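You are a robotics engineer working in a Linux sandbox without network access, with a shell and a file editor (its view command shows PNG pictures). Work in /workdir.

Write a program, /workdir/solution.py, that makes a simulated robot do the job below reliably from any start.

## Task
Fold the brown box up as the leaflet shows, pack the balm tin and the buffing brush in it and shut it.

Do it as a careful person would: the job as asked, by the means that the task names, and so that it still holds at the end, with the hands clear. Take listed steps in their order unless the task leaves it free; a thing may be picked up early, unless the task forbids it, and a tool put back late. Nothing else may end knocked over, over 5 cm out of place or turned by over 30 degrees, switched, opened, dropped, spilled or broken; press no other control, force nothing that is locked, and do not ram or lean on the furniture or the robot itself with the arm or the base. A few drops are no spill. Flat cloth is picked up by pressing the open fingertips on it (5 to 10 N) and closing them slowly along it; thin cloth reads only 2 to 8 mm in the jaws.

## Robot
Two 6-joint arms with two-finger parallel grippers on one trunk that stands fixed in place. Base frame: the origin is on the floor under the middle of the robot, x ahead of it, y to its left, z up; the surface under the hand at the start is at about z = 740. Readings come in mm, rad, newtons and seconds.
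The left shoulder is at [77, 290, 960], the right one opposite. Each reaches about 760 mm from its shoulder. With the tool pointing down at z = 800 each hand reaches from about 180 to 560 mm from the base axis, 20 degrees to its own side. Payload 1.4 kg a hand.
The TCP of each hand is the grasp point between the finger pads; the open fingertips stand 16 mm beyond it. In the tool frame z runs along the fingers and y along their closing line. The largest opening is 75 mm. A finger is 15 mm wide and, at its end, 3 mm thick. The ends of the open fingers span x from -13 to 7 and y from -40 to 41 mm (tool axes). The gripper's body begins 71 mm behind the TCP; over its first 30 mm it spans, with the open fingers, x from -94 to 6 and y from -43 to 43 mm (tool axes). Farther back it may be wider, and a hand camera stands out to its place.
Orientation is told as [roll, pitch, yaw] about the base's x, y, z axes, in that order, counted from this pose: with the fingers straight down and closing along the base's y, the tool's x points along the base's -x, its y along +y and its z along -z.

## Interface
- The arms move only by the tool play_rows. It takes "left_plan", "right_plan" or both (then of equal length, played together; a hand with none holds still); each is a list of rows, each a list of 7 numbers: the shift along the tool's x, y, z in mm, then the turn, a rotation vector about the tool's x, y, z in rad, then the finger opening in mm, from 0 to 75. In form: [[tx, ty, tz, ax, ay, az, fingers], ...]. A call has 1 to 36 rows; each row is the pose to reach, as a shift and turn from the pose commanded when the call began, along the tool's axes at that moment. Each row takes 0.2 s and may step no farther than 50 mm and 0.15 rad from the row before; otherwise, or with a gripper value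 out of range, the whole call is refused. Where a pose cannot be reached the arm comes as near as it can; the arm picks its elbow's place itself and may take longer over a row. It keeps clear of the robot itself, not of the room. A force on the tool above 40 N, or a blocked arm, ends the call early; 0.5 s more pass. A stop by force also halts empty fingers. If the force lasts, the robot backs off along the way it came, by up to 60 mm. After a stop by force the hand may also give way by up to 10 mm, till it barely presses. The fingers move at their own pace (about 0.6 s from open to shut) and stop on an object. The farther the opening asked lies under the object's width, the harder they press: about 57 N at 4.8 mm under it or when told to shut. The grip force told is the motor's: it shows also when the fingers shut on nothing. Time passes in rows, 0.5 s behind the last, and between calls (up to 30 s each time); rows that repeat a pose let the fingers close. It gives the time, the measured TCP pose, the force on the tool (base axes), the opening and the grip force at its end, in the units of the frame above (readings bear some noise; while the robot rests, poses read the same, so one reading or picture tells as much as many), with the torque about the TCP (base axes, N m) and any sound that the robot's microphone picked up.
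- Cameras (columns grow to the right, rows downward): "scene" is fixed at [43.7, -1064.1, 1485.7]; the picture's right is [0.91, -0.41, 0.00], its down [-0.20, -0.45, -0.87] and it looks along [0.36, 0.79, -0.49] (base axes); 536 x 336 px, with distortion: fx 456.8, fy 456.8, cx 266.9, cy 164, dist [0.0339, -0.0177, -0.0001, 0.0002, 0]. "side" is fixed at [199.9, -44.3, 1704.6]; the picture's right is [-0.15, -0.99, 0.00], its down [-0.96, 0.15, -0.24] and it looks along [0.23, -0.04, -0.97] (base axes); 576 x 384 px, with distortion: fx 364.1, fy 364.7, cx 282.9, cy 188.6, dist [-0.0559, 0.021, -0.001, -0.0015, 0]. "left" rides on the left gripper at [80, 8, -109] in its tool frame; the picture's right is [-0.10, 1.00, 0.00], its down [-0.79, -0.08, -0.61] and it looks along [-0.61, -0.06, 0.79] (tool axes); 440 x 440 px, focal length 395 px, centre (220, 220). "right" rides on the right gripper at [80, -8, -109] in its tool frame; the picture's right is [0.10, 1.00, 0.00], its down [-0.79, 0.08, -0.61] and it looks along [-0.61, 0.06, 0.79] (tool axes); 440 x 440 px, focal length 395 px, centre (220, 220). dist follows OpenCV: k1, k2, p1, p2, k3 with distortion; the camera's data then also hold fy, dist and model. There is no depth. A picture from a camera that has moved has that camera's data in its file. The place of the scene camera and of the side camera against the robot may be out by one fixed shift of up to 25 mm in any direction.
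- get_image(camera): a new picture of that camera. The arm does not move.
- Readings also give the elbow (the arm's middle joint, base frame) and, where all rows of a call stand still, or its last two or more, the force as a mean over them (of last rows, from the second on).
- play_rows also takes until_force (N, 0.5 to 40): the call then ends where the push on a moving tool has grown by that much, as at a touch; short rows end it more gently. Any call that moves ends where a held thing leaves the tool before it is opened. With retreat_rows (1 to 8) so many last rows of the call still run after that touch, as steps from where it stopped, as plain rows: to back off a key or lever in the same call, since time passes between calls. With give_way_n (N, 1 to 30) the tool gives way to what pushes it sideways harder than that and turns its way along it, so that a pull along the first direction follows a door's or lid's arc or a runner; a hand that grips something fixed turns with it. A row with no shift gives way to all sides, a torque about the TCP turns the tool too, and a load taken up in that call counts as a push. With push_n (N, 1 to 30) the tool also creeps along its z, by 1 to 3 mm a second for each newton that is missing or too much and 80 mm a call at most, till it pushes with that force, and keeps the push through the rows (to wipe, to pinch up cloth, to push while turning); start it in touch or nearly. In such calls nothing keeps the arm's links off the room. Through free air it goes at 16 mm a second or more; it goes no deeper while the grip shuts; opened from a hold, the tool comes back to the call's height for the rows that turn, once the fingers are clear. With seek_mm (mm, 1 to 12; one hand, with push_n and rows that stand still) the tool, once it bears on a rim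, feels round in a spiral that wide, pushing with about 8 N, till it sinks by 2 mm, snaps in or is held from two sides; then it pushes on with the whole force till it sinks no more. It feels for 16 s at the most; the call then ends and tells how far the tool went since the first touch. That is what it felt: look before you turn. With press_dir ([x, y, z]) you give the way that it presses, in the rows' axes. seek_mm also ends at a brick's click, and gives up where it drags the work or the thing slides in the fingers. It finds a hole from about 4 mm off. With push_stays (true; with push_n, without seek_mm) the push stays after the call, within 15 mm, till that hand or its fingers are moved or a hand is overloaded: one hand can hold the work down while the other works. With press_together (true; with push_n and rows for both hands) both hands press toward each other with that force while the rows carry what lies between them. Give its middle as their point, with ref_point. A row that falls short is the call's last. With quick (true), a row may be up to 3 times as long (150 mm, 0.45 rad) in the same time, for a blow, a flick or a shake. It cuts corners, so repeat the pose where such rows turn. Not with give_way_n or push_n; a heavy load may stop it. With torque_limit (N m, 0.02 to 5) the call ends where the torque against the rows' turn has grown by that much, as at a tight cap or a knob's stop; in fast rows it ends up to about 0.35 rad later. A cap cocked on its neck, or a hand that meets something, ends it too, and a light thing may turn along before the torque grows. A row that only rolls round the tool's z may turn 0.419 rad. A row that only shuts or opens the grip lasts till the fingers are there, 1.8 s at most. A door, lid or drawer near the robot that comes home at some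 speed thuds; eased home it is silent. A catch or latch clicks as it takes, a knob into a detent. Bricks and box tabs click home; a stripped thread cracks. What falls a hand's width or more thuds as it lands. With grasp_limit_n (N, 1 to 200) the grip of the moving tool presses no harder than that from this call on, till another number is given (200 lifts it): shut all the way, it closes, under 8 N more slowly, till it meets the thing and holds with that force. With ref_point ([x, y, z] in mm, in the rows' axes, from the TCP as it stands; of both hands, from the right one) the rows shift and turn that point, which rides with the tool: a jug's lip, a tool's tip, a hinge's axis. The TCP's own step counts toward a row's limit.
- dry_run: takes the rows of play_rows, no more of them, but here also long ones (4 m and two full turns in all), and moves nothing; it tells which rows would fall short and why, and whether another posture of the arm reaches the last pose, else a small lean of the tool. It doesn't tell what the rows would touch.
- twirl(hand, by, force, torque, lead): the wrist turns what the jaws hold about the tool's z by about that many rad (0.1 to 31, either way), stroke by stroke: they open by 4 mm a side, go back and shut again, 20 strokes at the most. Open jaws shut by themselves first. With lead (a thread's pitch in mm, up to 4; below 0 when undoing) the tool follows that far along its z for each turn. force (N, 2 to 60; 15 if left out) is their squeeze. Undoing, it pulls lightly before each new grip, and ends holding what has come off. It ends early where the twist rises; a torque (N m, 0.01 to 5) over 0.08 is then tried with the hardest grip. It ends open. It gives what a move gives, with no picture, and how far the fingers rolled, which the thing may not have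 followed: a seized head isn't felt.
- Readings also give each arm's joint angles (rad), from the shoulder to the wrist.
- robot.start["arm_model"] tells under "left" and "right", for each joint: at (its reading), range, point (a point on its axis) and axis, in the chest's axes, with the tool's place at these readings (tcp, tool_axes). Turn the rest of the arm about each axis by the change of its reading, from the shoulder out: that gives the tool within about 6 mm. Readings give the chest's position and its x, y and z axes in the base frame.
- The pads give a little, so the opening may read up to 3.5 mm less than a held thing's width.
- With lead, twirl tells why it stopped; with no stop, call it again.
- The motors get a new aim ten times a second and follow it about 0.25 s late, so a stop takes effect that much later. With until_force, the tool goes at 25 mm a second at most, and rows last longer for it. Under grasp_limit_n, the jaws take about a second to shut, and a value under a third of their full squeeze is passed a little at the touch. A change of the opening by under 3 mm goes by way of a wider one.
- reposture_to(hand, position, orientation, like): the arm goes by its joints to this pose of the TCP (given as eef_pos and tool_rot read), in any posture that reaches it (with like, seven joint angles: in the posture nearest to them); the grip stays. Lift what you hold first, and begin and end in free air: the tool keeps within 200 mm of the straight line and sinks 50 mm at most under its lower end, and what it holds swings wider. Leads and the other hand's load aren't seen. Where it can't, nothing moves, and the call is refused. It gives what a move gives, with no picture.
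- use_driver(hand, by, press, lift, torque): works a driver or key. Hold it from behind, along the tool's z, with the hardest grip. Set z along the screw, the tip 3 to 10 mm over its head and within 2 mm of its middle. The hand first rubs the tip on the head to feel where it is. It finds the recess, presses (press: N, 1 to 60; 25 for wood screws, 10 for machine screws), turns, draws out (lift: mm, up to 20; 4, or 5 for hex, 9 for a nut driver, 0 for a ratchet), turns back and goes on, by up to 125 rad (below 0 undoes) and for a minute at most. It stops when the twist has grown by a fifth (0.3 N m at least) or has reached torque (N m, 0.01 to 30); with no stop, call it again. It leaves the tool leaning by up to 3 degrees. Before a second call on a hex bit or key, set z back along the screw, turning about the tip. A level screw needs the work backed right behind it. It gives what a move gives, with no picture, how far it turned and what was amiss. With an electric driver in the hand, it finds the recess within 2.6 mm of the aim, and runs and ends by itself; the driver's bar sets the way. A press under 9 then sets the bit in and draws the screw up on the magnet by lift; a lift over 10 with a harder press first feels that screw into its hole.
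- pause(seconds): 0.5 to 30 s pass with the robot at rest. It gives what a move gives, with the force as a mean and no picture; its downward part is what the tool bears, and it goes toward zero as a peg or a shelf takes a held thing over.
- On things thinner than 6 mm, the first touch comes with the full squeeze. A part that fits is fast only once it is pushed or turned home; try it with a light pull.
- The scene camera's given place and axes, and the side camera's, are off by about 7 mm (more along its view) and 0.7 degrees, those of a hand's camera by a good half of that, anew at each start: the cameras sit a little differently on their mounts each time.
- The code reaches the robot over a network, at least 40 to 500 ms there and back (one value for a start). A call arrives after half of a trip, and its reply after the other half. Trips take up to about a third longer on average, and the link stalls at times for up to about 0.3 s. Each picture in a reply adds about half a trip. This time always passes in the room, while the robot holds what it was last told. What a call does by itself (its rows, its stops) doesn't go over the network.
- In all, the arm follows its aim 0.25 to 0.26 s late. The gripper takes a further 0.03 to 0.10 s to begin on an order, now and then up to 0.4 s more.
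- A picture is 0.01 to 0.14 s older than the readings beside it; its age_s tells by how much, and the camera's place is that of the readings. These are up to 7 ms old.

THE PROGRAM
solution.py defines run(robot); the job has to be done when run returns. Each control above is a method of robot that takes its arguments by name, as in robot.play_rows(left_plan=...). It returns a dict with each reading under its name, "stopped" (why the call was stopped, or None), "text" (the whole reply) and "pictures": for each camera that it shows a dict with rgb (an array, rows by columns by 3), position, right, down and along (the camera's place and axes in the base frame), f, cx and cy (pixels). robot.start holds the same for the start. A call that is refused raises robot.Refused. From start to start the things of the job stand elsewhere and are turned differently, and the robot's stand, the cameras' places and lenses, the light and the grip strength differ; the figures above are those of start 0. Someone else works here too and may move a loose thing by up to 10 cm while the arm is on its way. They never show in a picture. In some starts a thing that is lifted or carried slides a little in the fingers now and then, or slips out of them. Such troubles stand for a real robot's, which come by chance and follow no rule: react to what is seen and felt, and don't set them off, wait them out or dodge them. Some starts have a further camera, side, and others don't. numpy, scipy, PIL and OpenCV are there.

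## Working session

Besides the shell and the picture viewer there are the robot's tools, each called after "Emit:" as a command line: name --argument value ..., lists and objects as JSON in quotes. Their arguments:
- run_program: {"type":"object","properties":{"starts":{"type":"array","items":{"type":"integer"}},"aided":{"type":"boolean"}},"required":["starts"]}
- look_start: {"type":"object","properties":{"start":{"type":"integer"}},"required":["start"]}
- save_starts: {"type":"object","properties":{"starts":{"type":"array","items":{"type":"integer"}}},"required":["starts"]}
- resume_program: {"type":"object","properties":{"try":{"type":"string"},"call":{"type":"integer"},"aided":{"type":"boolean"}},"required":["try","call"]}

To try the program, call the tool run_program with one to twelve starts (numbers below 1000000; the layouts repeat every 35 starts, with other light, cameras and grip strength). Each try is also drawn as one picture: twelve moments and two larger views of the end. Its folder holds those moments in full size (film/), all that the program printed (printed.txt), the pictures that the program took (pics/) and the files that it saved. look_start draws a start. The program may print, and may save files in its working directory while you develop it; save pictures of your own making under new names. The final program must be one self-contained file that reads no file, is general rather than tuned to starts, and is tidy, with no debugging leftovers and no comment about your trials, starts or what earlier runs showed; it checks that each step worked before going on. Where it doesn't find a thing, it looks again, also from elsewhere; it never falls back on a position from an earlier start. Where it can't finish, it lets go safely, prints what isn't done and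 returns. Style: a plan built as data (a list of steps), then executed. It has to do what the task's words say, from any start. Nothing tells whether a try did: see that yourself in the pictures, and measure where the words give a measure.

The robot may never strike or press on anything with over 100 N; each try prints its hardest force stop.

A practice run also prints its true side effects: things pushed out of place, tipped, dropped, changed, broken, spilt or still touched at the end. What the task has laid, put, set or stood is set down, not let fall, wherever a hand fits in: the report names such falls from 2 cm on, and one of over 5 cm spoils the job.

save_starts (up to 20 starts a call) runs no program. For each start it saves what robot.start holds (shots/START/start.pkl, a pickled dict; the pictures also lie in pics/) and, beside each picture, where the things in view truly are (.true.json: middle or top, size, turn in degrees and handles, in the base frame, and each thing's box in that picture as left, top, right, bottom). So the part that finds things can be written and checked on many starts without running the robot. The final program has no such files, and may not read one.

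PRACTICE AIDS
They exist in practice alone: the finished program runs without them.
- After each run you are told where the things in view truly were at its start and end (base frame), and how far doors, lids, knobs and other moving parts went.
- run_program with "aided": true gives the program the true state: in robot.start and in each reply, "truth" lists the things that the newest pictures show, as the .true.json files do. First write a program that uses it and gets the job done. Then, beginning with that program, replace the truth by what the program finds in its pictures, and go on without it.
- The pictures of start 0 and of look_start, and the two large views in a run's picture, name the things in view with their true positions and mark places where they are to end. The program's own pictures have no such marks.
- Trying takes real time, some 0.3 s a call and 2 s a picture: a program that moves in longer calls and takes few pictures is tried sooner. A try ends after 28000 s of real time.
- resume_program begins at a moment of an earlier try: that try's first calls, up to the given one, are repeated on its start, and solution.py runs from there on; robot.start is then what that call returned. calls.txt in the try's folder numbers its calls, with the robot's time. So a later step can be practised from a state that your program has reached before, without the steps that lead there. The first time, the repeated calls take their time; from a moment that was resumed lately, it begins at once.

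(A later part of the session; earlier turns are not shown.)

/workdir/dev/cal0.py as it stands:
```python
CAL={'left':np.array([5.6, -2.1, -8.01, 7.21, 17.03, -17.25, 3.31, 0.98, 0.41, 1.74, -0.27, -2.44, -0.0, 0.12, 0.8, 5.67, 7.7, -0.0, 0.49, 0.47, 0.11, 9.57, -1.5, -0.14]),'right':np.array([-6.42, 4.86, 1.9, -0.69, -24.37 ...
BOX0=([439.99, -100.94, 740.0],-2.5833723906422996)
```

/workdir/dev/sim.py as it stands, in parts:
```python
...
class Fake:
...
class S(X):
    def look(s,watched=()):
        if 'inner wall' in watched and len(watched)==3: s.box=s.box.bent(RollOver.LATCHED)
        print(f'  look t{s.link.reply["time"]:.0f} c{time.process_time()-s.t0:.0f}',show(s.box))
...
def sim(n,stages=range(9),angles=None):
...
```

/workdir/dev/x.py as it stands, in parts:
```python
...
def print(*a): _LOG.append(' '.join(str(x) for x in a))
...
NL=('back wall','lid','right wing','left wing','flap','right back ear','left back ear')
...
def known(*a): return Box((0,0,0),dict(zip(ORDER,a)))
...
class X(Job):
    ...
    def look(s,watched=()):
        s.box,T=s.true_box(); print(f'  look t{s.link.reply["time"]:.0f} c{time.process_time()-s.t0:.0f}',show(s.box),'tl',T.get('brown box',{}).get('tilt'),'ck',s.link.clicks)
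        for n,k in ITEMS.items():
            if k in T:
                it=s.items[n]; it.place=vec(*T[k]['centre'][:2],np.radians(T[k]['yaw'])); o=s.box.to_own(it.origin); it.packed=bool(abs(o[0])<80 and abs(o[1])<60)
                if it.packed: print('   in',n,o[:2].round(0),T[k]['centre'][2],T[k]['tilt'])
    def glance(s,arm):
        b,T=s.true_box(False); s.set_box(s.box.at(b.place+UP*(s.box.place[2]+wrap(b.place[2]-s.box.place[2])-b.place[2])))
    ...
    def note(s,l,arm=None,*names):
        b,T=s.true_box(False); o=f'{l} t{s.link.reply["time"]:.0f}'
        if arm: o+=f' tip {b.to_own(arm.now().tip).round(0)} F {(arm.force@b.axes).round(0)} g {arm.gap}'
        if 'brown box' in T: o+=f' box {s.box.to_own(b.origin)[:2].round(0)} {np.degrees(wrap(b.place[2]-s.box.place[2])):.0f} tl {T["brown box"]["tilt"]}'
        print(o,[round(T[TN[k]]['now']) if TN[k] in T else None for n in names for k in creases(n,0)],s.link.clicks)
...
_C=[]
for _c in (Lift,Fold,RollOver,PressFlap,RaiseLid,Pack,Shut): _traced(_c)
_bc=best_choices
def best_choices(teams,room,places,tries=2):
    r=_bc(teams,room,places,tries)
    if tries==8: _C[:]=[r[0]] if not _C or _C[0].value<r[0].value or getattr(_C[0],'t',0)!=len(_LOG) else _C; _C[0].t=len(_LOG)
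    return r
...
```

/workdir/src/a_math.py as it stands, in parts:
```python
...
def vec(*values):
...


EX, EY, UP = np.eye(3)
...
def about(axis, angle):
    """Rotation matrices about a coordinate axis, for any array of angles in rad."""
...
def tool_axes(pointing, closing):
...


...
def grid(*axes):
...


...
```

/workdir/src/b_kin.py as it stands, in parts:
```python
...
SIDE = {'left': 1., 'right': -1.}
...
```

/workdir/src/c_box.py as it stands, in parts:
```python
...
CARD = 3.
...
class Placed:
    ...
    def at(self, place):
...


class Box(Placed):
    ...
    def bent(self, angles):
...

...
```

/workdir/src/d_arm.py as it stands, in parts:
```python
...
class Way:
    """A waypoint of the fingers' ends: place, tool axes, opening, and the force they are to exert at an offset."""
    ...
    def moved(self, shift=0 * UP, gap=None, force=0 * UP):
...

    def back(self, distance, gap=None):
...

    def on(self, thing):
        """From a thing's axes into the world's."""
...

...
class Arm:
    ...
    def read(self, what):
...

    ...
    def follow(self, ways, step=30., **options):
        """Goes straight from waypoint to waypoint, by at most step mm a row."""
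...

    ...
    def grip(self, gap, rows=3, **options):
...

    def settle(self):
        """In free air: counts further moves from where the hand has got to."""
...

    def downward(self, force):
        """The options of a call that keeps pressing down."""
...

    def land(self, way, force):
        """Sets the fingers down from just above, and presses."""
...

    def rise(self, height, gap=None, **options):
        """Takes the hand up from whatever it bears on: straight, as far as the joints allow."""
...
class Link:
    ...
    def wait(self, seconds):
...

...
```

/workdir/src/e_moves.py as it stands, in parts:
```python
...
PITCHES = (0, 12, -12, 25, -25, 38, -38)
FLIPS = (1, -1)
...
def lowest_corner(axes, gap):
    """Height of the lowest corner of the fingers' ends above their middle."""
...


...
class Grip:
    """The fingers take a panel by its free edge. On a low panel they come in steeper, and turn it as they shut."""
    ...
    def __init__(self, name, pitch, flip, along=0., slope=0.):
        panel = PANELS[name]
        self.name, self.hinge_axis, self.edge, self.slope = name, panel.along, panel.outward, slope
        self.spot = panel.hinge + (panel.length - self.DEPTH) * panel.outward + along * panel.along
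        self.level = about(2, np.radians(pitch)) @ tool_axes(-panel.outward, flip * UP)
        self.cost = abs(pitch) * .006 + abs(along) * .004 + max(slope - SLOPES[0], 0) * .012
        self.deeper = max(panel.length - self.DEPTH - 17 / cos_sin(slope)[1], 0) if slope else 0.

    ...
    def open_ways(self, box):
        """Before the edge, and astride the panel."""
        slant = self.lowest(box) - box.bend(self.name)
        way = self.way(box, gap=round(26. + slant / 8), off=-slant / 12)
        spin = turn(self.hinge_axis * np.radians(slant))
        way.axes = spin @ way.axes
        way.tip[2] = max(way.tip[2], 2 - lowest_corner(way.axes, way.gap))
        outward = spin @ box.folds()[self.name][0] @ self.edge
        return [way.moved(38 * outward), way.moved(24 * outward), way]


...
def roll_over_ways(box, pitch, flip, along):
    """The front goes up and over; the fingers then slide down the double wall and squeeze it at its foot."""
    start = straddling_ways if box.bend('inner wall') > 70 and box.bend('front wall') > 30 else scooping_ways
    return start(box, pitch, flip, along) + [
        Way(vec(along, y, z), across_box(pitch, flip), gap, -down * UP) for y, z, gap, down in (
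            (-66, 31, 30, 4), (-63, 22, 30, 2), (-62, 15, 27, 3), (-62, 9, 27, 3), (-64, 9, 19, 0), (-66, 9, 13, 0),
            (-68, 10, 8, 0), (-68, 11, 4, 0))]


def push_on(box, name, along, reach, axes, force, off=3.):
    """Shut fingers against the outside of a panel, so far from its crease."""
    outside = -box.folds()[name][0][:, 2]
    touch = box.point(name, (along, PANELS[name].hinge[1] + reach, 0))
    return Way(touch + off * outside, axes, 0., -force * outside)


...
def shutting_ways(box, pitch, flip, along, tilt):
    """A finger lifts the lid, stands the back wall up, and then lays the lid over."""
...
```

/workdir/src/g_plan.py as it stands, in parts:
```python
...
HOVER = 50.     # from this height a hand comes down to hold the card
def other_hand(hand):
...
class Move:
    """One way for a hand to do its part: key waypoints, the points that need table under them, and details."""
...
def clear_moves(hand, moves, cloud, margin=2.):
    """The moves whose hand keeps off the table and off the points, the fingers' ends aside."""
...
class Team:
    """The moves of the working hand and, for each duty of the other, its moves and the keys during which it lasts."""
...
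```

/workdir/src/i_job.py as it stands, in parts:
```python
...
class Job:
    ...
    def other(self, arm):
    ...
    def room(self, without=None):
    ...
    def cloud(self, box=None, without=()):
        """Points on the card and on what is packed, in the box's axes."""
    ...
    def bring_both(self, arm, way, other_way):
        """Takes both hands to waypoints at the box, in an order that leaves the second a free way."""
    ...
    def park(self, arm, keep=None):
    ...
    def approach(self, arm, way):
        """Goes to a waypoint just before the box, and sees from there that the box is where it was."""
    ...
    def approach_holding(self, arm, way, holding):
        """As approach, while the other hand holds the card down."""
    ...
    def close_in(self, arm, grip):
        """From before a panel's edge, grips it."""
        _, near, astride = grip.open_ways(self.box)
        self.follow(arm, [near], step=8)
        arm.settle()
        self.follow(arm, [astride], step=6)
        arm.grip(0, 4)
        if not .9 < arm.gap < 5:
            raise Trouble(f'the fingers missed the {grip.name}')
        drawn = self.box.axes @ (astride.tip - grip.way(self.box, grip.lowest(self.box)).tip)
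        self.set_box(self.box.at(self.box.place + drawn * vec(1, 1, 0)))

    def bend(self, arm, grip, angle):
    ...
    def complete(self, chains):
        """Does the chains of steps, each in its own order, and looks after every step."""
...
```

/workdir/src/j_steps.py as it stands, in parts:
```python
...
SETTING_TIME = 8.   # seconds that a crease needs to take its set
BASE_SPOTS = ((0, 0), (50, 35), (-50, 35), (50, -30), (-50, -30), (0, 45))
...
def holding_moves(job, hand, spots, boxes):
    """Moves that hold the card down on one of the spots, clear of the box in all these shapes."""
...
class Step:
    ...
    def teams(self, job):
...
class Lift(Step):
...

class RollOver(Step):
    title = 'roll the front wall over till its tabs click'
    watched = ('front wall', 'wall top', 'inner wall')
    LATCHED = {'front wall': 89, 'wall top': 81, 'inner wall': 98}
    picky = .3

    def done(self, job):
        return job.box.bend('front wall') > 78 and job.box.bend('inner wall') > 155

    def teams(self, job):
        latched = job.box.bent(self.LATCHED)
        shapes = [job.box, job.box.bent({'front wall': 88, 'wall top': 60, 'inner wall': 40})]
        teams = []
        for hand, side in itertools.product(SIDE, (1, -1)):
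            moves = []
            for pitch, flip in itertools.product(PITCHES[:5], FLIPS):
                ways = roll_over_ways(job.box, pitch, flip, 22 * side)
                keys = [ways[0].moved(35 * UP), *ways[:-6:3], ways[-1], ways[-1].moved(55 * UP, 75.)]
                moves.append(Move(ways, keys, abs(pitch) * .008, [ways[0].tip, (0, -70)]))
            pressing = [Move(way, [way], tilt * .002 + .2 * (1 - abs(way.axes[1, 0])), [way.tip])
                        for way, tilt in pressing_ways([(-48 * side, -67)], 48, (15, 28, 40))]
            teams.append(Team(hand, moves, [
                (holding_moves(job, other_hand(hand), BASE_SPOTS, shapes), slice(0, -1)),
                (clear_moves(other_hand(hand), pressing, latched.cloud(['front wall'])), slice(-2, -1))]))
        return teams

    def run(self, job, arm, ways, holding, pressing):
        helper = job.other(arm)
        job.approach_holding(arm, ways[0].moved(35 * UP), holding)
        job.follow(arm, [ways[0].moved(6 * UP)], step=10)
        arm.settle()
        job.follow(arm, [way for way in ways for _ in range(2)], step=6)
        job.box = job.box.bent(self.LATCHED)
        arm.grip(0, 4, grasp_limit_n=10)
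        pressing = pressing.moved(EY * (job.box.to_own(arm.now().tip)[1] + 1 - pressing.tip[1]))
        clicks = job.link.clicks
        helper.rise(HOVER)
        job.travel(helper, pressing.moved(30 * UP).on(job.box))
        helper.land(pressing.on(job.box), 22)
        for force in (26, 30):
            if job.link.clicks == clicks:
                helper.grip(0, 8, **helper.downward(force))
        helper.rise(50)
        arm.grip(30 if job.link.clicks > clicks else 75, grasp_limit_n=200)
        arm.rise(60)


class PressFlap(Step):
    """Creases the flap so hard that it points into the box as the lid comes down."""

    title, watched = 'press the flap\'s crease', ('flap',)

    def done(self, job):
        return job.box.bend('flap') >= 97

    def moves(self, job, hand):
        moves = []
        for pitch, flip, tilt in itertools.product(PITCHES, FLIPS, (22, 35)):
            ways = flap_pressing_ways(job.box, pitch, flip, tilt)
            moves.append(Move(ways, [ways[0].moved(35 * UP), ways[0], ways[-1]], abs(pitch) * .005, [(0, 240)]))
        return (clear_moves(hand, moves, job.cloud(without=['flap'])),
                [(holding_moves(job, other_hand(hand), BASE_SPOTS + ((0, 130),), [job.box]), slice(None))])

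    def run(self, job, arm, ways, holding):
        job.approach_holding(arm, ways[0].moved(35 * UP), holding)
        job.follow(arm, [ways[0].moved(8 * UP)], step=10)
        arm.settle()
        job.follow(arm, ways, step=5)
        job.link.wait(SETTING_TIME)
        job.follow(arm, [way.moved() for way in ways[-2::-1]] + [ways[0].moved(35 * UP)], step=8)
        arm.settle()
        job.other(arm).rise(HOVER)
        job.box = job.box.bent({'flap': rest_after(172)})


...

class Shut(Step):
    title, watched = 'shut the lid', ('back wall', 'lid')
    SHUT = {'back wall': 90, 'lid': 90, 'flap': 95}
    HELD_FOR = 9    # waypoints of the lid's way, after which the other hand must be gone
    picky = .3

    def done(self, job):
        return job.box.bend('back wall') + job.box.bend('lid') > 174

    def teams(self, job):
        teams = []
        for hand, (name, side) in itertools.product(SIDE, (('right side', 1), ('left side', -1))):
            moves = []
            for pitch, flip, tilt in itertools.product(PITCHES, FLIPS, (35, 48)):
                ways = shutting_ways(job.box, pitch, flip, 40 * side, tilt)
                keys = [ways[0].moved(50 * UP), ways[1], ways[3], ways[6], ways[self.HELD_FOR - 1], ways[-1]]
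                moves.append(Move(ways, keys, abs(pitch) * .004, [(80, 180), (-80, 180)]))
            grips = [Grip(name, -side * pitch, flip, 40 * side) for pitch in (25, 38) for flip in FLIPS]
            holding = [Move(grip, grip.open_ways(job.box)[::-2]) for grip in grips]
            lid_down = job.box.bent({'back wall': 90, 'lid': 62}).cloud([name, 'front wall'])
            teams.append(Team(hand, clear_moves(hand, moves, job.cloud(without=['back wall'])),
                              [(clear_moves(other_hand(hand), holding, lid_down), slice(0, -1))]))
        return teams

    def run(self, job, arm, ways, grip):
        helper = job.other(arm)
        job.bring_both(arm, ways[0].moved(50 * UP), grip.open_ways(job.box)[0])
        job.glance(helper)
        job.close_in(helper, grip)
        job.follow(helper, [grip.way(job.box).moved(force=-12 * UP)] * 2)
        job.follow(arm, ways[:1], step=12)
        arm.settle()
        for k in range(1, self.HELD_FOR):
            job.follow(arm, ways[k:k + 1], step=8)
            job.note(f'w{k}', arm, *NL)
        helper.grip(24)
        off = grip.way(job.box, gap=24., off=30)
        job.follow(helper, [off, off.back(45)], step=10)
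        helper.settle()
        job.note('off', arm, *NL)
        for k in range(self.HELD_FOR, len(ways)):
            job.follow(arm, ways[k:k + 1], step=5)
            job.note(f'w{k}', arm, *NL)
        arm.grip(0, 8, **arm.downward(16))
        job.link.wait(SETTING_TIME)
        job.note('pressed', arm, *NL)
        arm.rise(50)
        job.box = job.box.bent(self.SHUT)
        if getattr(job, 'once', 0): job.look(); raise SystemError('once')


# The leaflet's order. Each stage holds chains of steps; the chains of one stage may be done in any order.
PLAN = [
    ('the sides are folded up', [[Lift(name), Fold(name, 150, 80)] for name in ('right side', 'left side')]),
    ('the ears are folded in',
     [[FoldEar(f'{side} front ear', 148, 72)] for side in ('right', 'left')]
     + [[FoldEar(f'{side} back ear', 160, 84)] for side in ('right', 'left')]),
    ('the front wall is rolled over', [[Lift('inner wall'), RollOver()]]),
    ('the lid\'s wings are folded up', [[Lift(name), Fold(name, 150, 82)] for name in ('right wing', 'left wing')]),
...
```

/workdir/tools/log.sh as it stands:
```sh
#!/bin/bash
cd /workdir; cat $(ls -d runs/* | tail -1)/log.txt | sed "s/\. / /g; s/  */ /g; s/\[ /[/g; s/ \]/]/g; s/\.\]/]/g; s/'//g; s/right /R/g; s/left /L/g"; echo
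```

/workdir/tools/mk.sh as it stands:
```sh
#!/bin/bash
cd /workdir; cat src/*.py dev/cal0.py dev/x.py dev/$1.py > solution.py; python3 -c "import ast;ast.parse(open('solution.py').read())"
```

```bash
cd /workdir && python3 - <<'E'
s=open('src/e_moves.py').read()
s=s.replace("""            (-66, 31, 30, 4), (-63, 22, 30, 2), (-62, 15, 27, 3), (-62, 9, 27, 3), (-64, 9, 19, 0), (-66, 9, 13, 0),
            (-68, 10, 8, 0), (-68, 11, 4, 0))]""","""            (-66, 31, 30, 4), (-63, 22, 30, 2), (-62, 15, 27, 3), (-62, 10, 27, 3), (-64, 10, 19, 0), (-66, 11, 13, 0),
            (-68, 11, 6, 0), (-68, 13, 12, 0), (-68, 22, 12, 0))]""")
open('src/e_moves.py','w').write(s)
s=open('src/j_steps.py').read()
old=s[s.index("class RollOver"):s.index("class PressFlap")]
new='''class RollOver(Step):
    title, watched = 'roll the front wall over', ('front wall', 'wall top', 'inner wall')
    ROLLED = {'front wall': 89, 'wall top': 78, 'inner wall': 101}

    def done(self, job):
        return job.box.bend('front wall') > 78 and job.box.bend('inner wall') > 155

    def moves(self, job, hand):
        shapes = [job.box, job.box.bent({'front wall': 88, 'wall top': 60, 'inner wall': 40})]
        moves = []
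        for pitch, flip, along in itertools.product(PITCHES[:5], FLIPS, (0, 15, -15)):
            ways = roll_over_ways(job.box, pitch, flip, along)
            keys = [ways[0].moved(35 * UP), *ways[:-7:3], ways[-3], ways[-1].moved(55 * UP)]
            moves.append(Move(ways, keys, abs(pitch) * .008 + abs(along) * .005, [ways[0].tip, (0, -70)]))
        return moves, [(holding_moves(job, other_hand(hand), BASE_SPOTS, shapes), slice(None))]

    def run(self, job, arm, ways, holding):
        job.approach_holding(arm, ways[0].moved(35 * UP), holding)
        job.follow(arm, [ways[0].moved(6 * UP)], step=10)
        arm.settle()
        job.follow(arm, [way for way in ways for _ in range(2)], step=6)
        job.box = job.box.bent(self.ROLLED)
        arm.grip(7.6, 4)
        arm.grip(7.6, 12, **arm.downward(28))
        arm.grip(13)
        arm.grip(30)
        arm.rise(80)
        job.other(arm).rise(HOVER)


class ClickTabs(Step):
    title, watched = 'press the tabs home', RollOver.watched

    def done(self, job):
        return job.link.clicks >= 2

    def moves(self, job, hand):
        moves = []
        for tilt, flip, along in itertools.product((0, 12, -12, 25, -25), FLIPS, (0, 8, -8)):
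            axes = about(0, np.radians(tilt)) @ tool_axes(-UP, flip * EX)
            way = Way(vec(along, -66 - tilt / 10, 48 - lowest_corner(axes, 0)), axes, 75.)
            moves.append(Move(way, [way.moved(35 * UP), way], abs(tilt) * .012 + abs(along) * .01,
                              [(-60, -70), (60, -70)]))
        return moves,

    def run(self, job, arm, way):
        job.approach(arm, way.moved(35 * UP))
        arm.land(way.on(job.box), 20)
        if not self.done(job):
            arm.grip(way.gap, 8, **arm.downward(30))
        arm.rise(50)


'''
s=s.replace(old,new).replace("[[Lift('inner wall'), RollOver()]]","[[Lift('inner wall'), RollOver(), ClickTabs()]]")
open('src/j_steps.py','w').write(s)
E
sed -i 's/(Lift,Fold,RollOver,/(Lift,Fold,RollOver,ClickTabs,/' dev/x.py
sed -i "s/if 'inner wall' in watched and len(watched)==3: s.box=s.box.bent(RollOver.LATCHED)/if 'inner wall' in watched and len(watched)==3: s.link.clicks+=1/" dev/sim.py
tools/mk.sh e48; cat > /tmp/t.py <<'E'
exec(open('/workdir/dev/sim.py').read().split("if __name__")[0])
P=builtins.print
j=S(Fake(0)); j.box=known(88,88,90,90,94,94,90,75,104,29,-1,88,88,103).at((419,-157,np.radians(-164)))
for hand, (name, side) in itertools.product(SIDE, (('right side', 1), ('left side', -1))):
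    moves=[]
    for pitch, flip, tilt in itertools.product(PITCHES, FLIPS, (35, 48)):
        ways = shutting_ways(j.box, pitch, flip, 40 * side, tilt)
        keys = [ways[0].moved(50 * UP), ways[1], ways[3], ways[6], ways[8], ways[-1]]
        moves.append(Move((pitch,flip,tilt), keys))
    grips = [Grip(name, -side * pitch, flip, 40 * side) for pitch in (25, 38) for flip in FLIPS]
    holding = [Move(grip, grip.open_ways(j.box)[::-2]) for grip in grips]
    lid_down = j.box.bent({'back wall': 90, 'lid': 62}).cloud([name, 'front wall'])
    P(hand,name,[m.how for m in clear_moves(hand,moves,j.cloud(without=['back wall']))],len(clear_moves(other_hand(hand),holding,lid_down)),grips[0].way(j.box).tip,grips[0].way(j.box).axes[:,2])
for w in shutting_ways(j.box,0,1,40,35): P(w.tip.round(),w.axes[:,2])
E
python3 /tmp/t.py
```

```text
left right side [(0, 1, 35), (0, 1, 48), (0, -1, 35), (0, -1, 48), (12, 1, 35), (12, 1, 48), (12, -1, 35), (12, -1, 48), (-12, 1, 35), (-12, 1, 48), (-12, -1, 35), (-12, -1, 48), (25, 1, 35), (25, 1, 48), (25, -1, 35), (25, -1, 48), (-25, 1, 35), (-25, 1, 48), (-25, -1, 35), (38, 1, 35), (38, -1, 35), (38, -1, 48), (-38, 1, 35), (-38, 1, 48)] 0 [ 92.53 -40.    30.98] [-0.03  0.42 -0.91]
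left left side [(0, 1, 35), (0, 1, 48), (0, -1, 35), (0, -1, 48), (12, 1, 35), (12, 1, 48), (12, -1, 35), (12, -1, 48), (-12, 1, 35), (-12, 1, 48), (-12, -1, 35), (-12, -1, 48), (25, 1, 35), (25, -1, 35), (25, -1, 48), (-25, 1, 35), (-25, 1, 48), (-25, -1, 35), (-25, -1, 48), (38, -1, 35), (38, -1, 48), (-38, 1, 35), (-38, 1, 48), (-38, -1, 35)] 0 [-92.53 -40.    30.98] [ 0.03  0.42 -0.91]
right right side [(0, 1, 35), (0, 1, 48), (0, -1, 35), (0, -1, 48), (12, 1, 35), (12, 1, 48), (12, -1, 35), (12, -1, 48), (-12, 1, 35), (-12, 1, 48), (-12, -1, 35), (-12, -1, 48), (25, 1, 35), (25, 1, 48), (25, -1, 35), (25, -1, 48), (-25, 1, 35), (-25, 1, 48), (-25, -1, 35), (38, 1, 35), (38, -1, 35), (38, -1, 48), (-38, 1, 35), (-38, 1, 48)] 0 [ 92.53 -40.    30.98] [-0.03  0.42 -0.91]
right left side [(0, 1, 35), (0, 1, 48), (0, -1, 35), (0, -1, 48), (12, 1, 35), (12, 1, 48), (12, -1, 35), (12, -1, 48), (-12, 1, 35), (-12, 1, 48), (-12, -1, 35), (-12, -1, 48), (25, 1, 35), (25, -1, 35), (25, -1, 48), (-25, 1, 35), (-25, 1, 48), (-25, -1, 35), (-25, -1, 48), (38, -1, 35), (38, -1, 48), (-38, 1, 35), (-38, 1, 48), (-38, -1, 35)] 0 [-92.53 -40.    30.98] [ 0.03  0.42 -0.91]
[ 40. 256.  61.] [ 0.   -0.57 -0.82]
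[ 40. 215.  61.] [ 0.   -0.57 -0.82]
[ 40. 162. 127.] [ 0.   -0.57 -0.82]
[ 40. 110. 129.] [ 0.   -0.57 -0.82]
[ 40.  83. 109.] [ 0.   -0.57 -0.82]
[40. 71. 92.] [ 0.   -0.57 -0.82]
[40. 48. 85.] [ 0.   -0.57 -0.82]
[40. 34. 82.] [ 0.   -0.57 -0.82]
[40. 19. 79.] [ 0.   -0.57 -0.82]
[40.  4. 72.] [ 0.   -0.57 -0.82]
[40. -7. 66.] [ 0.   -0.57 -0.82]
[ 40. -15.  57.] [ 0.   -0.57 -0.82]
[ 40. -19.  48.] [ 0.   -0.57 -0.82]
```

```bash
cd /workdir && python3 - <<'E'
s=open('src/e_moves.py').read()
s=s.replace("""        self.spot = panel.hinge + (panel.length - self.DEPTH) * panel.outward + along * panel.along
        self.level = about(2, np.radians(pitch)) @ tool_axes(-panel.outward, flip * UP)
        self.cost""","""        self.thickness = 9.6 if name == 'front wall' else CARD
        self.spot = (panel.hinge + (panel.length - self.DEPTH) * panel.outward + along * panel.along
                     + (self.thickness - CARD) / 2 * UP)
        self.level = about(2, np.radians(pitch)) @ tool_axes(-panel.outward, flip * UP)
        self.cost""")
s=s.replace("gap=round(26. + slant / 8)","gap=round(23 + self.thickness + slant / 8)")
open('src/e_moves.py','w').write(s)
s=open('src/i_job.py').read()
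s=s.replace("if not .9 < arm.gap < 5:","if abs(arm.gap - grip.thickness) > 2.1:")
open('src/i_job.py','w').write(s)
s=open('src/j_steps.py').read()
old=s[s.index("        for hand, (name, side) in itertools.product(SIDE, (('right side', 1)"):s.index("        return teams\n\n    def run(self, job, arm, ways, grip)")]
new='''        lid_down = np.vstack([job.box.bent({'back wall': 90, 'lid': lid}).cloud(['front wall', 'right side', 'left side'])
                              for lid in (30, 45, 60)])
        for hand, side in itertools.product(SIDE, (1, -1)):
            moves = []
            for pitch, flip, tilt in itertools.product(PITCHES, FLIPS, (35, 48)):
                ways = shutting_ways(job.box, pitch, flip, 25 * side, tilt)
                keys = [ways[0].moved(50 * UP), ways[1], ways[3], ways[6], ways[self.HELD_FOR - 1], ways[-1]]
                moves.append(Move(ways, keys, abs(pitch) * .004, [(80, 180), (-80, 180)]))
            grips = [Grip('front wall', -side * pitch, flip, 66 * side) for pitch in (25, 35, 45) for flip in FLIPS]
            holding = [Move(grip, grip.open_ways(job.box)[::-2]) for grip in grips]
            teams.append(Team(hand, clear_moves(hand, moves, job.cloud(without=['back wall'])),
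                              [(clear_moves(other_hand(hand), holding, lid_down), slice(0, -1))]))
'''
s=s.replace(old,new)
s=s.replace("""        helper.grip(24)
        off = grip.way(job.box, gap=24., off=30)
""","""        helper.grip(26)
        off = grip.way(job.box, gap=26., off=30)
""")
open('src/j_steps.py','w').write(s)
E
tools/mk.sh e48; cat > /tmp/t.py <<'E'
exec(open('/workdir/dev/sim.py').read().split("if __name__")[0])
P=builtins.print
j=S(Fake(0)); j.box=known(88,88,90,90,94,94,90,75,104,29,-1,88,88,103).at((419,-157,np.radians(-164)))
g=Grip('front wall',-35,1,66); P(g.way(j.box).tip,g.way(j.box).axes[:,2])
T=Shut().teams(j); P([(t.usable,t.usable and len(t.duties[0][0].moves),t.usable and t.duties[0][2].max()) for t in T])
pl=grid([380,440,500],[-300,-200,-100],np.radians(np.arange(0,360,30))).reshape(-1,3)
c=best_choices(T,j.room(),pl); P(np.array([x.value for x in c]).reshape(9,12).round(1))
E
python3 /tmp/t.py
```

```text
[-66.  -68.2  30.5] [ 0.57  0.   -0.82]
[(False, False, False), (False, False, False), (False, False, False), (False, False, False)]
[[-1. -1. -1. -1. -1. -1. -1. -1. -1. -1. -1. -1.]
 [-1. -1. -1. -1. -1. -1. -1. -1. -1. -1. -1. -1.]
 [-1. -1. -1. -1. -1. -1. -1. -1. -1. -1. -1. -1.]
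 [-1. -1. -1. -1. -1. -1. -1. -1. -1. -1. -1. -1.]
 [-1. -1. -1. -1. -1. -1. -1. -1. -1. -1. -1. -1.]
 [-1. -1. -1. -1. -1. -1. -1. -1. -1. -1. -1. -1.]
 [-1. -1. -1. -1. -1. -1. -1. -1. -1. -1. -1. -1.]
 [-1. -1. -1. -1. -1. -1. -1. -1. -1. -1. -1. -1.]
 [-1. -1. -1. -1. -1. -1. -1. -1. -1. -1. -1. -1.]]
```

```bash
cd /workdir && python3 - <<'E'
s=open('src/j_steps.py').read()
s=s.replace("for lid in (30, 45, 60)])","for lid in (30, 40, 50)])").replace("HELD_FOR = 9 ","HELD_FOR = 8 ")
s=s.replace("holding = [Move(grip, grip.open_ways(job.box)[::-2]) for grip in grips]","holding = [Move(grip, [grip.way(job.box, gap=19., off=off) for off in (0, 40)]) for grip in grips]")
s=s.replace("""        helper.grip(26)
        off = grip.way(job.box, gap=26., off=30)
        job.follow(helper, [off, off.back(45)], step=10)
        helper.settle()
""","""        helper.grip(19)
        job.follow(helper, [grip.way(job.box, gap=19., off=40)], step=10)
        helper.settle()
        job.busy.remove(helper.name)
        job.box = job.box.bent({'back wall': 90, 'lid': 48})
        job.park(helper)
""")
open('src/j_steps.py','w').write(s)
E
tools/mk.sh e48; python3 /tmp/t.py
```

```text
[-66.  -68.2  30.5] [ 0.57  0.   -0.82]
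[(True, 1, np.float64(1.0)), (True, 1, np.float64(1.0)), (True, 1, np.float64(1.0)), (True, 1, np.float64(1.0))]
[[-1.  -1.  -1.  -1.  -1.  -1.  -1.  -1.  -1.  -1.  -1.  -1. ]
 [-1.  -1.  -1.  -1.  -1.  -1.  -1.  -1.  -1.  -1.  -1.  -1. ]
 [-1.  -1.  -1.  -1.  -1.  -1.  -1.  -1.  -1.  -1.  -1.  -1. ]
 [-1.  -1.  -1.  -1.  -1.  -1.  -1.  -1.  -1.  -1.  -1.  -1. ]
 [-1.  -1.  -1.  -1.  -1.  -1.   0.1 -1.  -1.  -1.  -1.   0.2]
 [-1.  -1.  -1.  -1.  -1.  -1.  -1.   0.6 -1.  -1.  -1.   0.8]
 [-1.  -1.  -1.  -1.  -1.  -1.  -1.  -1.  -1.  -1.  -1.  -1. ]
 [-1.  -1.  -1.   0.  -1.  -1.  -1.  -1.  -1.  -1.  -1.  -1. ]
 [-1.  -1.  -1.   0.4 -1.  -1.  -1.  -1.  -1.  -1.  -1.  -1. ]]
```

```bash
cd /workdir && tail -16 runs/063_start0/calls.txt | tr '\n' ';'; cat > dev/e50.py <<'E'
def main(j,L,R):
    j.box=known(88,88,90,90,94,94,90,75,104,29,-1,88,88,103); j.look(); j.once=1
    def stop(): raise SystemError('trouble')
    j.free_hands=stop
    try: j.complete(PLAN[-1][1])
    except SystemError as e: print(e)
    j.link.wait(20); j.look()
E
tools/mk.sh e50
```

```text
456 1023.8 s play_rows;457 1032.5 s pause;458 1035.4 s play_rows;459 1037.7 s play_rows;460 1039.2 s play_rows;461 1040.9 s play_rows;462 1041.1 s get_image;463 1041.4 s get_image;464 1041.7 s get_image;465 1042.0 s get_image;466 1046.7 s play_rows;467 1048.6 s play_rows;468 1048.8 s get_image;469 1049.1 s get_image;470 1049.4 s get_image;471 1049.7 s get_image;
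```

Emit:
resume_program --try "063_start0" --call 461 --aided true

```text
start 0: the program ran to its end; ended at 1130 s after 39 calls; force stops 1, the hardest at 40 N; side effects: kit box lid is still touched; picture: runs/065_start0/film.png
truly, at the start (base frame, mm): brown box middle [440.0, -101.0, 741.0], turned -148.0 degrees; balm tin middle [366.0, 123.0, 752.0], turned 37.0 degrees; brown box inside top [441.0, -103.0, 743.0], turned -148.0 degrees; buffing brush middle [637.0, 54.0, 754.0], turned 19.0 degrees; brown box right side middle [344.0, -161.0, 741.0], turned to 0.0 degrees (shut 90.0, open 0.0); brown box right front ear middle [294.0, -81.0, 741.0], turned to -0.0 degrees (shut 90.0, open 0.0); brown box inner wall middle [364.0, 19.0, 741.0], turned to 0.0 degrees (shut 90.0, open 0.0); brown box wall top middle [377.0, -1.0, 741.0], turned to -0.0 degrees (shut 90.0, open 0.0); brown box right back ear middle [394.0, -240.0, 741.0], turned to 0.0 degrees (shut 90.0, open 0.0); brown box front wall middle [391.0, -22.0, 741.0], turned to -0.0 degrees (shut 90.0, open 0.0); brown box left front ear middle [485.0, 39.0, 741.0], turned to -0.0 degrees (shut 90.0, open 0.0); brown box back wall middle [490.0, -180.0, 741.0], turned to -0.0 degrees (shut 90.0, open 0.0); brown box right lid wing middle [450.0, -312.0, 741.0], turned to 0.0 degrees (shut 90.0, open 0.0); brown box lid middle [536.0, -255.0, 741.0], turned to 0.0 degrees (shut 90.0, open 0.0); brown box left side middle [536.0, -41.0, 741.0], turned to 0.0 degrees (shut 90.0, open 0.0); brown box left back ear middle [585.0, -120.0, 741.0], turned to 0.0 degrees (shut 90.0, open 0.0)
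truly, at the end (base frame, mm): brown box middle [364.0, -40.0, 741.0], turned -152.0 degrees; balm tin middle [366.0, 123.0, 752.0], turned 37.0 degrees; brown box inside top [364.0, -41.0, 743.0], turned -152.0 degrees; buffing brush middle [646.0, 60.0, 754.0], turned 23.0 degrees; brown box lid middle [417.0, -140.0, 840.0], turned to 26.5 degrees (shut 90.0, open 0.0); brown box back wall middle [404.0, -115.0, 758.0], turned to 50.7 degrees (shut 90.0, open 0.0); brown box left back ear middle [455.0, -66.0, 764.0], turned to 94.4 degrees (shut 90.0, open 0.0); brown box left lid wing middle [487.0, -85.0, 846.0], turned to 88.2 degrees (shut 90.0, open 0.0); brown box right back ear middle [336.0, -130.0, 763.0], turned to 94.6 degrees (shut 90.0, open 0.0); brown box lid flap middle [416.0, -138.0, 907.0], turned to 95.0 degrees (shut 90.0, open 0.0); brown box right lid wing middle [332.0, -169.0, 846.0], turned to 84.8 degrees (shut 90.0, open 0.0); brown box left side middle [445.0, 4.0, 763.0], turned to 88.3 degrees (shut 90.0, open 0.0); brown box right side middle [283.0, -83.0, 763.0], turned to 90.0 degrees (shut 90.0, open 0.0); brown box inner wall middle [333.0, 17.0, 765.0], turned to 103.9 degrees (shut 90.0, open 0.0); brown box wall top middle [331.0, 20.0, 785.0], turned to 74.8 degrees (shut 90.0, open 0.0); brown box front wall middle [330.0, 23.0, 763.0], turned to 89.6 degrees (shut 90.0, open 0.0)
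truly, parts that move: brown box right side turns from 90 (shut) to 0 (open) degrees: 0 at the start, 0 to 91.8 on the way, 90 at the end; brown box right front ear turns from 90 (shut) to 0 (open) degrees: -0 at the start, -0 to 89.7 on the way, 89.5 at the end; brown box inner wall turns from 90 (shut) to 0 (open) degrees: 0 at the start, 0 to 109.1 on the way, 103.9 at the end; brown box wall top turns from 90 (shut) to 0 (open) degrees: -0 at the start, -0 to 75 on the way, 74.8 at the end; brown box right back ear turns from 90 (shut) to 0 (open) degrees: 0 at the start, 0 to 96 on the way, 94.6 at the end; brown box front wall turns from 90 (shut) to 0 (open) degrees: -0 at the start, -0 to 90.4 on the way, 89.6 at the end; brown box left front ear turns from 90 (shut) to 0 (open) degrees: -0 at the start, -0 to 89.9 on the way, 89.5 at the end; brown box back wall turns from 90 (shut) to 0 (open) degrees: -0 at the start, -0.4 to 90.9 on the way, 50.7 at the end
```

```bash
cd /workdir && tools/log.sh | cut -c1-260
```

```text
 look t1041 c0 [419 -157] -164 88 88 | 90 90 94 94 | 90 75 104 | 29 -1 | 88 88 103 tl 0 ck 0
shut the lid Rscore [1 0.9] call 5
w1 t1068 tip [-27 209 55] F [-4 4 -1] g 0.0 box [-1 5] -1 tl 1 [32, 0, 88, 88, 103, 94, 94] 0
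w2 t1071 tip [-29 157 121] F [-3 4 -1] g 0.0 box [-1 4] -1 tl 1 [53, 5, 88, 88, 103, 94, 94] 0
w3 t1073 tip [-23 104 126] F [-4 4 -1] g 0.0 box [-2 5] 0 tl 1 [71, 7, 88, 88, 103, 94, 94] 0
w4 t1075 tip [-22 76 108] F [-2 3 0] g 0.0 box [-2 5] 0 tl 1 [85, 7, 88, 88, 103, 94, 94] 0
w5 t1076 tip [-22 65 92] F [1 2 3] g 0.0 box [-2 4] 0 tl 1 [91, 9, 88, 88, 103, 94, 94] 0
w6 t1078 tip [-22 46 80] F [-3 6 0] g 0.0 box [-4 2] 1 tl 1 [91, 40, 88, 88, 103, 95, 95] 0
w7 t1079 tip [-22 36 74] F [-5 5 -0] g 0.0 box [-4 2] 1 tl 1 [91, 56, 88, 88, 103, 96, 96] 0
off t1088 tip [-7 107 78] F [1 -1 1] g 0.0 box [18 -70] 18 tl 0 [56, 28, 85, 88, 95, 95, 95] 0
w8 t1089 tip [-8 103 72] F [-2 3 -0] g 0.0 box [19 -81] 17 tl 0 [56, 28, 85, 88, 95, 95, 95] 0
w9 t1091 tip [-12 103 65] F [-3 3 -1] g 0.0 box [21 -93] 16 tl 0 [57, 29, 85, 88, 95, 95, 94] 0
w10 t1092 tip [-17 102 61] F [0 1 2] g 0.0 box [22 -100] 16 tl 0 [56, 28, 85, 88, 95, 95, 94] 0
w11 t1093 tip [-19 101 52] F [1 1 2] g 0.0 box [22 -106] 15 tl 0 [57, 29, 85, 88, 95, 95, 94] 0
w12 t1095 tip [-19 102 41] F [1 1 3] g 0.0 box [23 -112] 15 tl 0 [56, 28, 85, 88, 95, 95, 94] 0
pressed t1106 tip [-19 105 1] F [11 10 22] g 0.0 box [24 -116] 14 tl 0 [50, 26, 85, 88, 95, 95, 94] 0
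 look t1107 c2 [364 -40] -152 90 88 | 90 90 95 94 | 90 75 104 | 51 26 | 85 88 95 tl 0 ck 0
once
 look t1129 c2 [364 -40] -152 90 88 | 90 90 95 94 | 90 75 104 | 51 26 | 85 88 95 tl 0 ck 0
```

```bash
cd /workdir && python3 - <<'E'
s=open('src/e_moves.py').read()
s=s.replace("def push_on(",'''def on_front_wall(tilt, flip, along, pitch=0., gap=75.):
    """Both fingers stand on top of the double wall; the hand leans away from the lid by tilt."""
    axes = about(0, np.radians(tilt)) @ about(1, np.radians(pitch)) @ tool_axes(-UP, flip * EX)
    return Way(vec(along, -67 + tilt / 16, 47 - lowest_corner(axes, gap)), axes, gap)


def push_on(''')
open('src/e_moves.py','w').write(s)
s=open('src/j_steps.py').read()
s=s.replace("""            axes = about(0, np.radians(tilt)) @ tool_axes(-UP, flip * EX)
            way = Way(vec(along, -66 - tilt / 10, 48 - lowest_corner(axes, 0)), axes, 75.)
""","""            way = on_front_wall(tilt, flip, along)
""")
old=s[s.index("class Shut"):s.index("# The leaflet's order")]
new='''class Shut(Step):
    title, watched = 'shut the lid', ('back wall', 'lid')
    SHUT = {'back wall': 90, 'lid': 90, 'flap': 95}
    HELD_FOR = 9    # waypoints of the lid's way, after which the other hand must be gone

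    def done(self, job):
        return job.box.bend('back wall') + job.box.bend('lid') > 174

    def moves(self, job, hand):
        moves = []
        for pitch, flip, along, tilt in itertools.product(PITCHES, FLIPS, (0, 25, -25), (35, 48)):
            ways = shutting_ways(job.box, pitch, flip, along, tilt)
            keys = [ways[0].moved(50 * UP), ways[1], ways[3], ways[6], ways[self.HELD_FOR - 1], ways[-1]]
            moves.append(Move(ways, keys, abs(pitch) * .004 + abs(along) * .004, [(80, 180), (-80, 180)]))
        holding = []
        for tilt, flip, (pitch, gap) in itertools.product((25, 35, 45), FLIPS, ((0, 75.), (22, 0.), (-22, 0.), (40, 0.), (-40, 0.))):
            way = on_front_wall(tilt, flip, 0, pitch, gap)
            holding.append(Move(way, [way, way.back(HOVER)], abs(tilt - 30) * .006 + abs(pitch) * .008))
        closing = np.vstack([job.box.bent({'back wall': 90, 'lid': lid}).cloud(['front wall', 'right side', 'left side'])
                             for lid in (30, 40, 50, 58, 66)])
        return (clear_moves(hand, moves, job.cloud(without=['back wall'])),
                [(clear_moves(other_hand(hand), holding, closing), slice(None))])

    def run(self, job, arm, ways, holding):
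        helper = job.other(arm)
        job.bring_both(arm, ways[0].moved(50 * UP), holding.back(HOVER))
        job.glance(helper)
        helper.land(holding.on(job.box), 14)
        job.follow(arm, ways[:1], step=12)
        arm.settle()
        for k in range(1, self.HELD_FOR):
            job.follow(arm, ways[k:k + 1], step=8)
            if k > 5: job.note(f'w{k}', arm, *NL)
        helper.settle()
        job.follow(helper, [holding.moved(14 * UP), holding.moved(10 * UP).back(HOVER)], step=10)
        helper.settle()
        job.note('off', arm, *NL)
        for k in range(self.HELD_FOR, len(ways)):
            job.follow(arm, ways[k:k + 1], step=5)
            job.note(f'w{k}', arm, *NL)
        arm.grip(0, 8, **arm.downward(10))
        job.link.wait(SETTING_TIME)
        job.note('pressed', arm, *NL)
        arm.rise(50)
        job.box = job.box.bent(self.SHUT)
        if getattr(job, 'once', 0): job.look(); raise SystemError('once')


'''
s=s.replace(old,new)
open('src/j_steps.py','w').write(s)
E
tools/mk.sh e50; python3 /tmp/t.py
```

```text
[-66.  -68.2  30.5] [ 0.57  0.   -0.82]
[(True, 18, np.float64(1.0)), (True, 18, np.float64(1.0))]
[[-1.  -1.  -1.  -1.  -1.  -1.  -1.  -1.  -1.  -1.  -1.   0.8]
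 [-1.  -1.  -1.  -1.  -1.  -1.  -1.   0.4 -1.  -1.  -1.   0.9]
 [-1.  -1.  -1.  -1.  -1.  -1.  -1.   0.8 -1.  -1.  -1.   0.8]
 [ 0.8 -1.  -1.  -1.  -1.  -1.   0.6 -1.  -1.  -1.  -1.   0.7]
 [ 0.9 -1.  -1.  -1.  -1.  -1.   0.8 -1.  -1.  -1.  -1.   0.8]
 [ 1.  -1.  -1.  -1.  -1.  -1.   0.9  0.8 -1.  -1.  -1.   0.8]
 [-1.  -1.  -1.  -1.  -1.  -0.3  0.1 -1.  -1.  -1.  -1.  -1. ]
 [ 0.9  0.8 -1.  -1.  -1.   0.4  0.8 -1.  -1.  -1.  -1.   0.7]
 [ 0.9  0.8 -1.  -1.  -1.   0.8  0.9 -1.  -1.  -1.  -1.   0.7]]
```

Emit:
resume_program --try "063_start0" --call 461 --aided true

```text
start 0: the program ran to its end; ended at 1122 s after 36 calls; force stops 0; side effects: kit box lid is still touched; picture: runs/066_start0/film.png
truly, at the start (base frame, mm): brown box middle [440.0, -101.0, 741.0], turned -148.0 degrees; balm tin middle [366.0, 123.0, 752.0], turned 37.0 degrees; brown box inside top [441.0, -103.0, 743.0], turned -148.0 degrees; buffing brush middle [637.0, 54.0, 754.0], turned 19.0 degrees; brown box right side middle [344.0, -161.0, 741.0], turned to 0.0 degrees (shut 90.0, open 0.0); brown box right front ear middle [294.0, -81.0, 741.0], turned to -0.0 degrees (shut 90.0, open 0.0); brown box inner wall middle [364.0, 19.0, 741.0], turned to 0.0 degrees (shut 90.0, open 0.0); brown box wall top middle [377.0, -1.0, 741.0], turned to -0.0 degrees (shut 90.0, open 0.0); brown box right back ear middle [394.0, -240.0, 741.0], turned to 0.0 degrees (shut 90.0, open 0.0); brown box front wall middle [391.0, -22.0, 741.0], turned to -0.0 degrees (shut 90.0, open 0.0); brown box left front ear middle [485.0, 39.0, 741.0], turned to -0.0 degrees (shut 90.0, open 0.0); brown box back wall middle [490.0, -180.0, 741.0], turned to -0.0 degrees (shut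 90.0, open 0.0); brown box right lid wing middle [450.0, -312.0, 741.0], turned to 0.0 degrees (shut 90.0, open 0.0); brown box lid middle [536.0, -255.0, 741.0], turned to 0.0 degrees (shut 90.0, open 0.0); brown box left side middle [536.0, -41.0, 741.0], turned to 0.0 degrees (shut 90.0, open 0.0); brown box left back ear middle [585.0, -120.0, 741.0], turned to 0.0 degrees (shut 90.0, open 0.0)
truly, at the end (base frame, mm): brown box middle [412.0, -113.0, 741.0], turned -166.0 degrees; balm tin middle [366.0, 123.0, 752.0], turned 37.0 degrees; buffing brush middle [646.0, 60.0, 754.0], turned 23.0 degrees; brown box lid middle [417.0, -132.0, 819.0], turned to 66.5 degrees (shut 90.0, open 0.0); brown box lid flap middle [402.0, -72.0, 836.0], turned to 103.0 degrees (shut 90.0, open 0.0); brown box wall top middle [395.0, -46.0, 785.0], turned to 81.0 degrees (shut 90.0, open 0.0); brown box inner wall middle [396.0, -50.0, 764.0], turned to 97.9 degrees (shut 90.0, open 0.0); brown box front wall middle [394.0, -43.0, 763.0], turned to 89.4 degrees (shut 90.0, open 0.0); brown box back wall middle [431.0, -185.0, 763.0], turned to 82.4 degrees (shut 90.0, open 0.0); brown box right lid wing middle [330.0, -144.0, 806.0], turned to 88.1 degrees (shut 90.0, open 0.0); brown box right back ear middle [364.0, -196.0, 763.0], turned to 89.1 degrees (shut 90.0, open 0.0); brown box left lid wing middle [499.0, -100.0, 806.0], turned to 88.2 degrees (shut 90.0, open 0.0); brown box left back ear middle [494.0, -163.0, 763.0], turned to 89.0 degrees (shut 90.0, open 0.0); brown box right side middle [324.0, -136.0, 763.0], turned to 89.7 degrees (shut 90.0, open 0.0); brown box left side middle [501.0, -90.0, 763.0], turned to 89.7 degrees (shut 90.0, open 0.0); box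 leaflet middle [818.0, -134.0, 873.0], turned -91.0 degrees
truly, parts that move: brown box right side turns from 90 (shut) to 0 (open) degrees: 0 at the start, 0 to 89.8 on the way, 89.7 at the end; brown box right front ear turns from 90 (shut) to 0 (open) degrees: -0 at the start, -0 to -0 on the way, -0 at the end; brown box inner wall turns from 90 (shut) to 0 (open) degrees: 0 at the start, 0 to 103.7 on the way, 97.9 at the end; brown box wall top turns from 90 (shut) to 0 (open) degrees: -0 at the start, -0 to 81 on the way, 81 at the end; brown box right back ear turns from 90 (shut) to 0 (open) degrees: 0 at the start, 0 to 95.1 on the way, 89.1 at the end; brown box front wall turns from 90 (shut) to 0 (open) degrees: -0 at the start, -0 to 90.7 on the way, 89.4 at the end; brown box left front ear turns from 90 (shut) to 0 (open) degrees: -0 at the start, -0 to -0 on the way, -0 at the end; brown box back wall turns from 90 (shut) to 0 (open) degrees: -0 at the start, -0 to 90.8 on the way, 82.4 at the end
```

```bash
cd /workdir && tools/log.sh | cut -c1-260
```

```text
 look t1041 c0 [419 -157] -164 88 88 | 90 90 94 94 | 90 75 104 | 29 -1 | 88 88 103 tl 0 ck 0
shut the lid Rscore [1 0.81] call 5
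w6 t1076 tip [-1 45 82] F [2 4 1] g 0.0 box [-0 3] -1 tl 0 [91, 38, 88, 88, 103, 94, 94] 2
w7 t1077 tip [0 34 75] F [-3 5 -0] g 0.0 box [-0 3] -1 tl 0 [91, 54, 88, 88, 103, 94, 94] 2
w8 t1078 tip [1 18 71] F [-3 5 0] g 0.0 box [-0 3] -1 tl 0 [91, 67, 88, 88, 103, 95, 95] 2
off t1081 tip [2 18 73] F [-3 1 1] g 0.0 box [0 0] 0 tl 0 [91, 66, 88, 88, 103, 95, 95] 2
w9 t1082 tip [2 17 68] F [-3 2 0] g 0.0 box [2 -15] 0 tl 0 [91, 70, 88, 88, 103, 95, 95] 2
w10 t1083 tip [2 15 63] F [1 2 3] g 0.0 box [0 -22] 0 tl 0 [91, 74, 88, 88, 103, 95, 95] 2
w11 t1084 tip [2 13 54] F [1 2 4] g 0.0 box [-0 -28] 0 tl 0 [91, 84, 88, 88, 103, 95, 95] 2
w12 t1086 tip [3 13 46] F [3 2 8] g 0.0 box [-2 -32] 0 tl 0 [91, 91, 88, 88, 103, 95, 95] 2
pressed t1097 tip [-1 6 43] F [2 0 11] g 0.0 box [-2 -32] 0 tl 0 [91, 93, 88, 88, 104, 95, 95] 2
 look t1098 c2 [413 -113] -166 90 90 | 90 90 89 89 | 89 81 98 | 83 67 | 88 88 103 tl 0 ck 2
once
 look t1120 c2 [412 -113] -166 90 90 | 90 90 89 89 | 89 81 98 | 82 66 | 88 88 103 tl 0 ck 2
```

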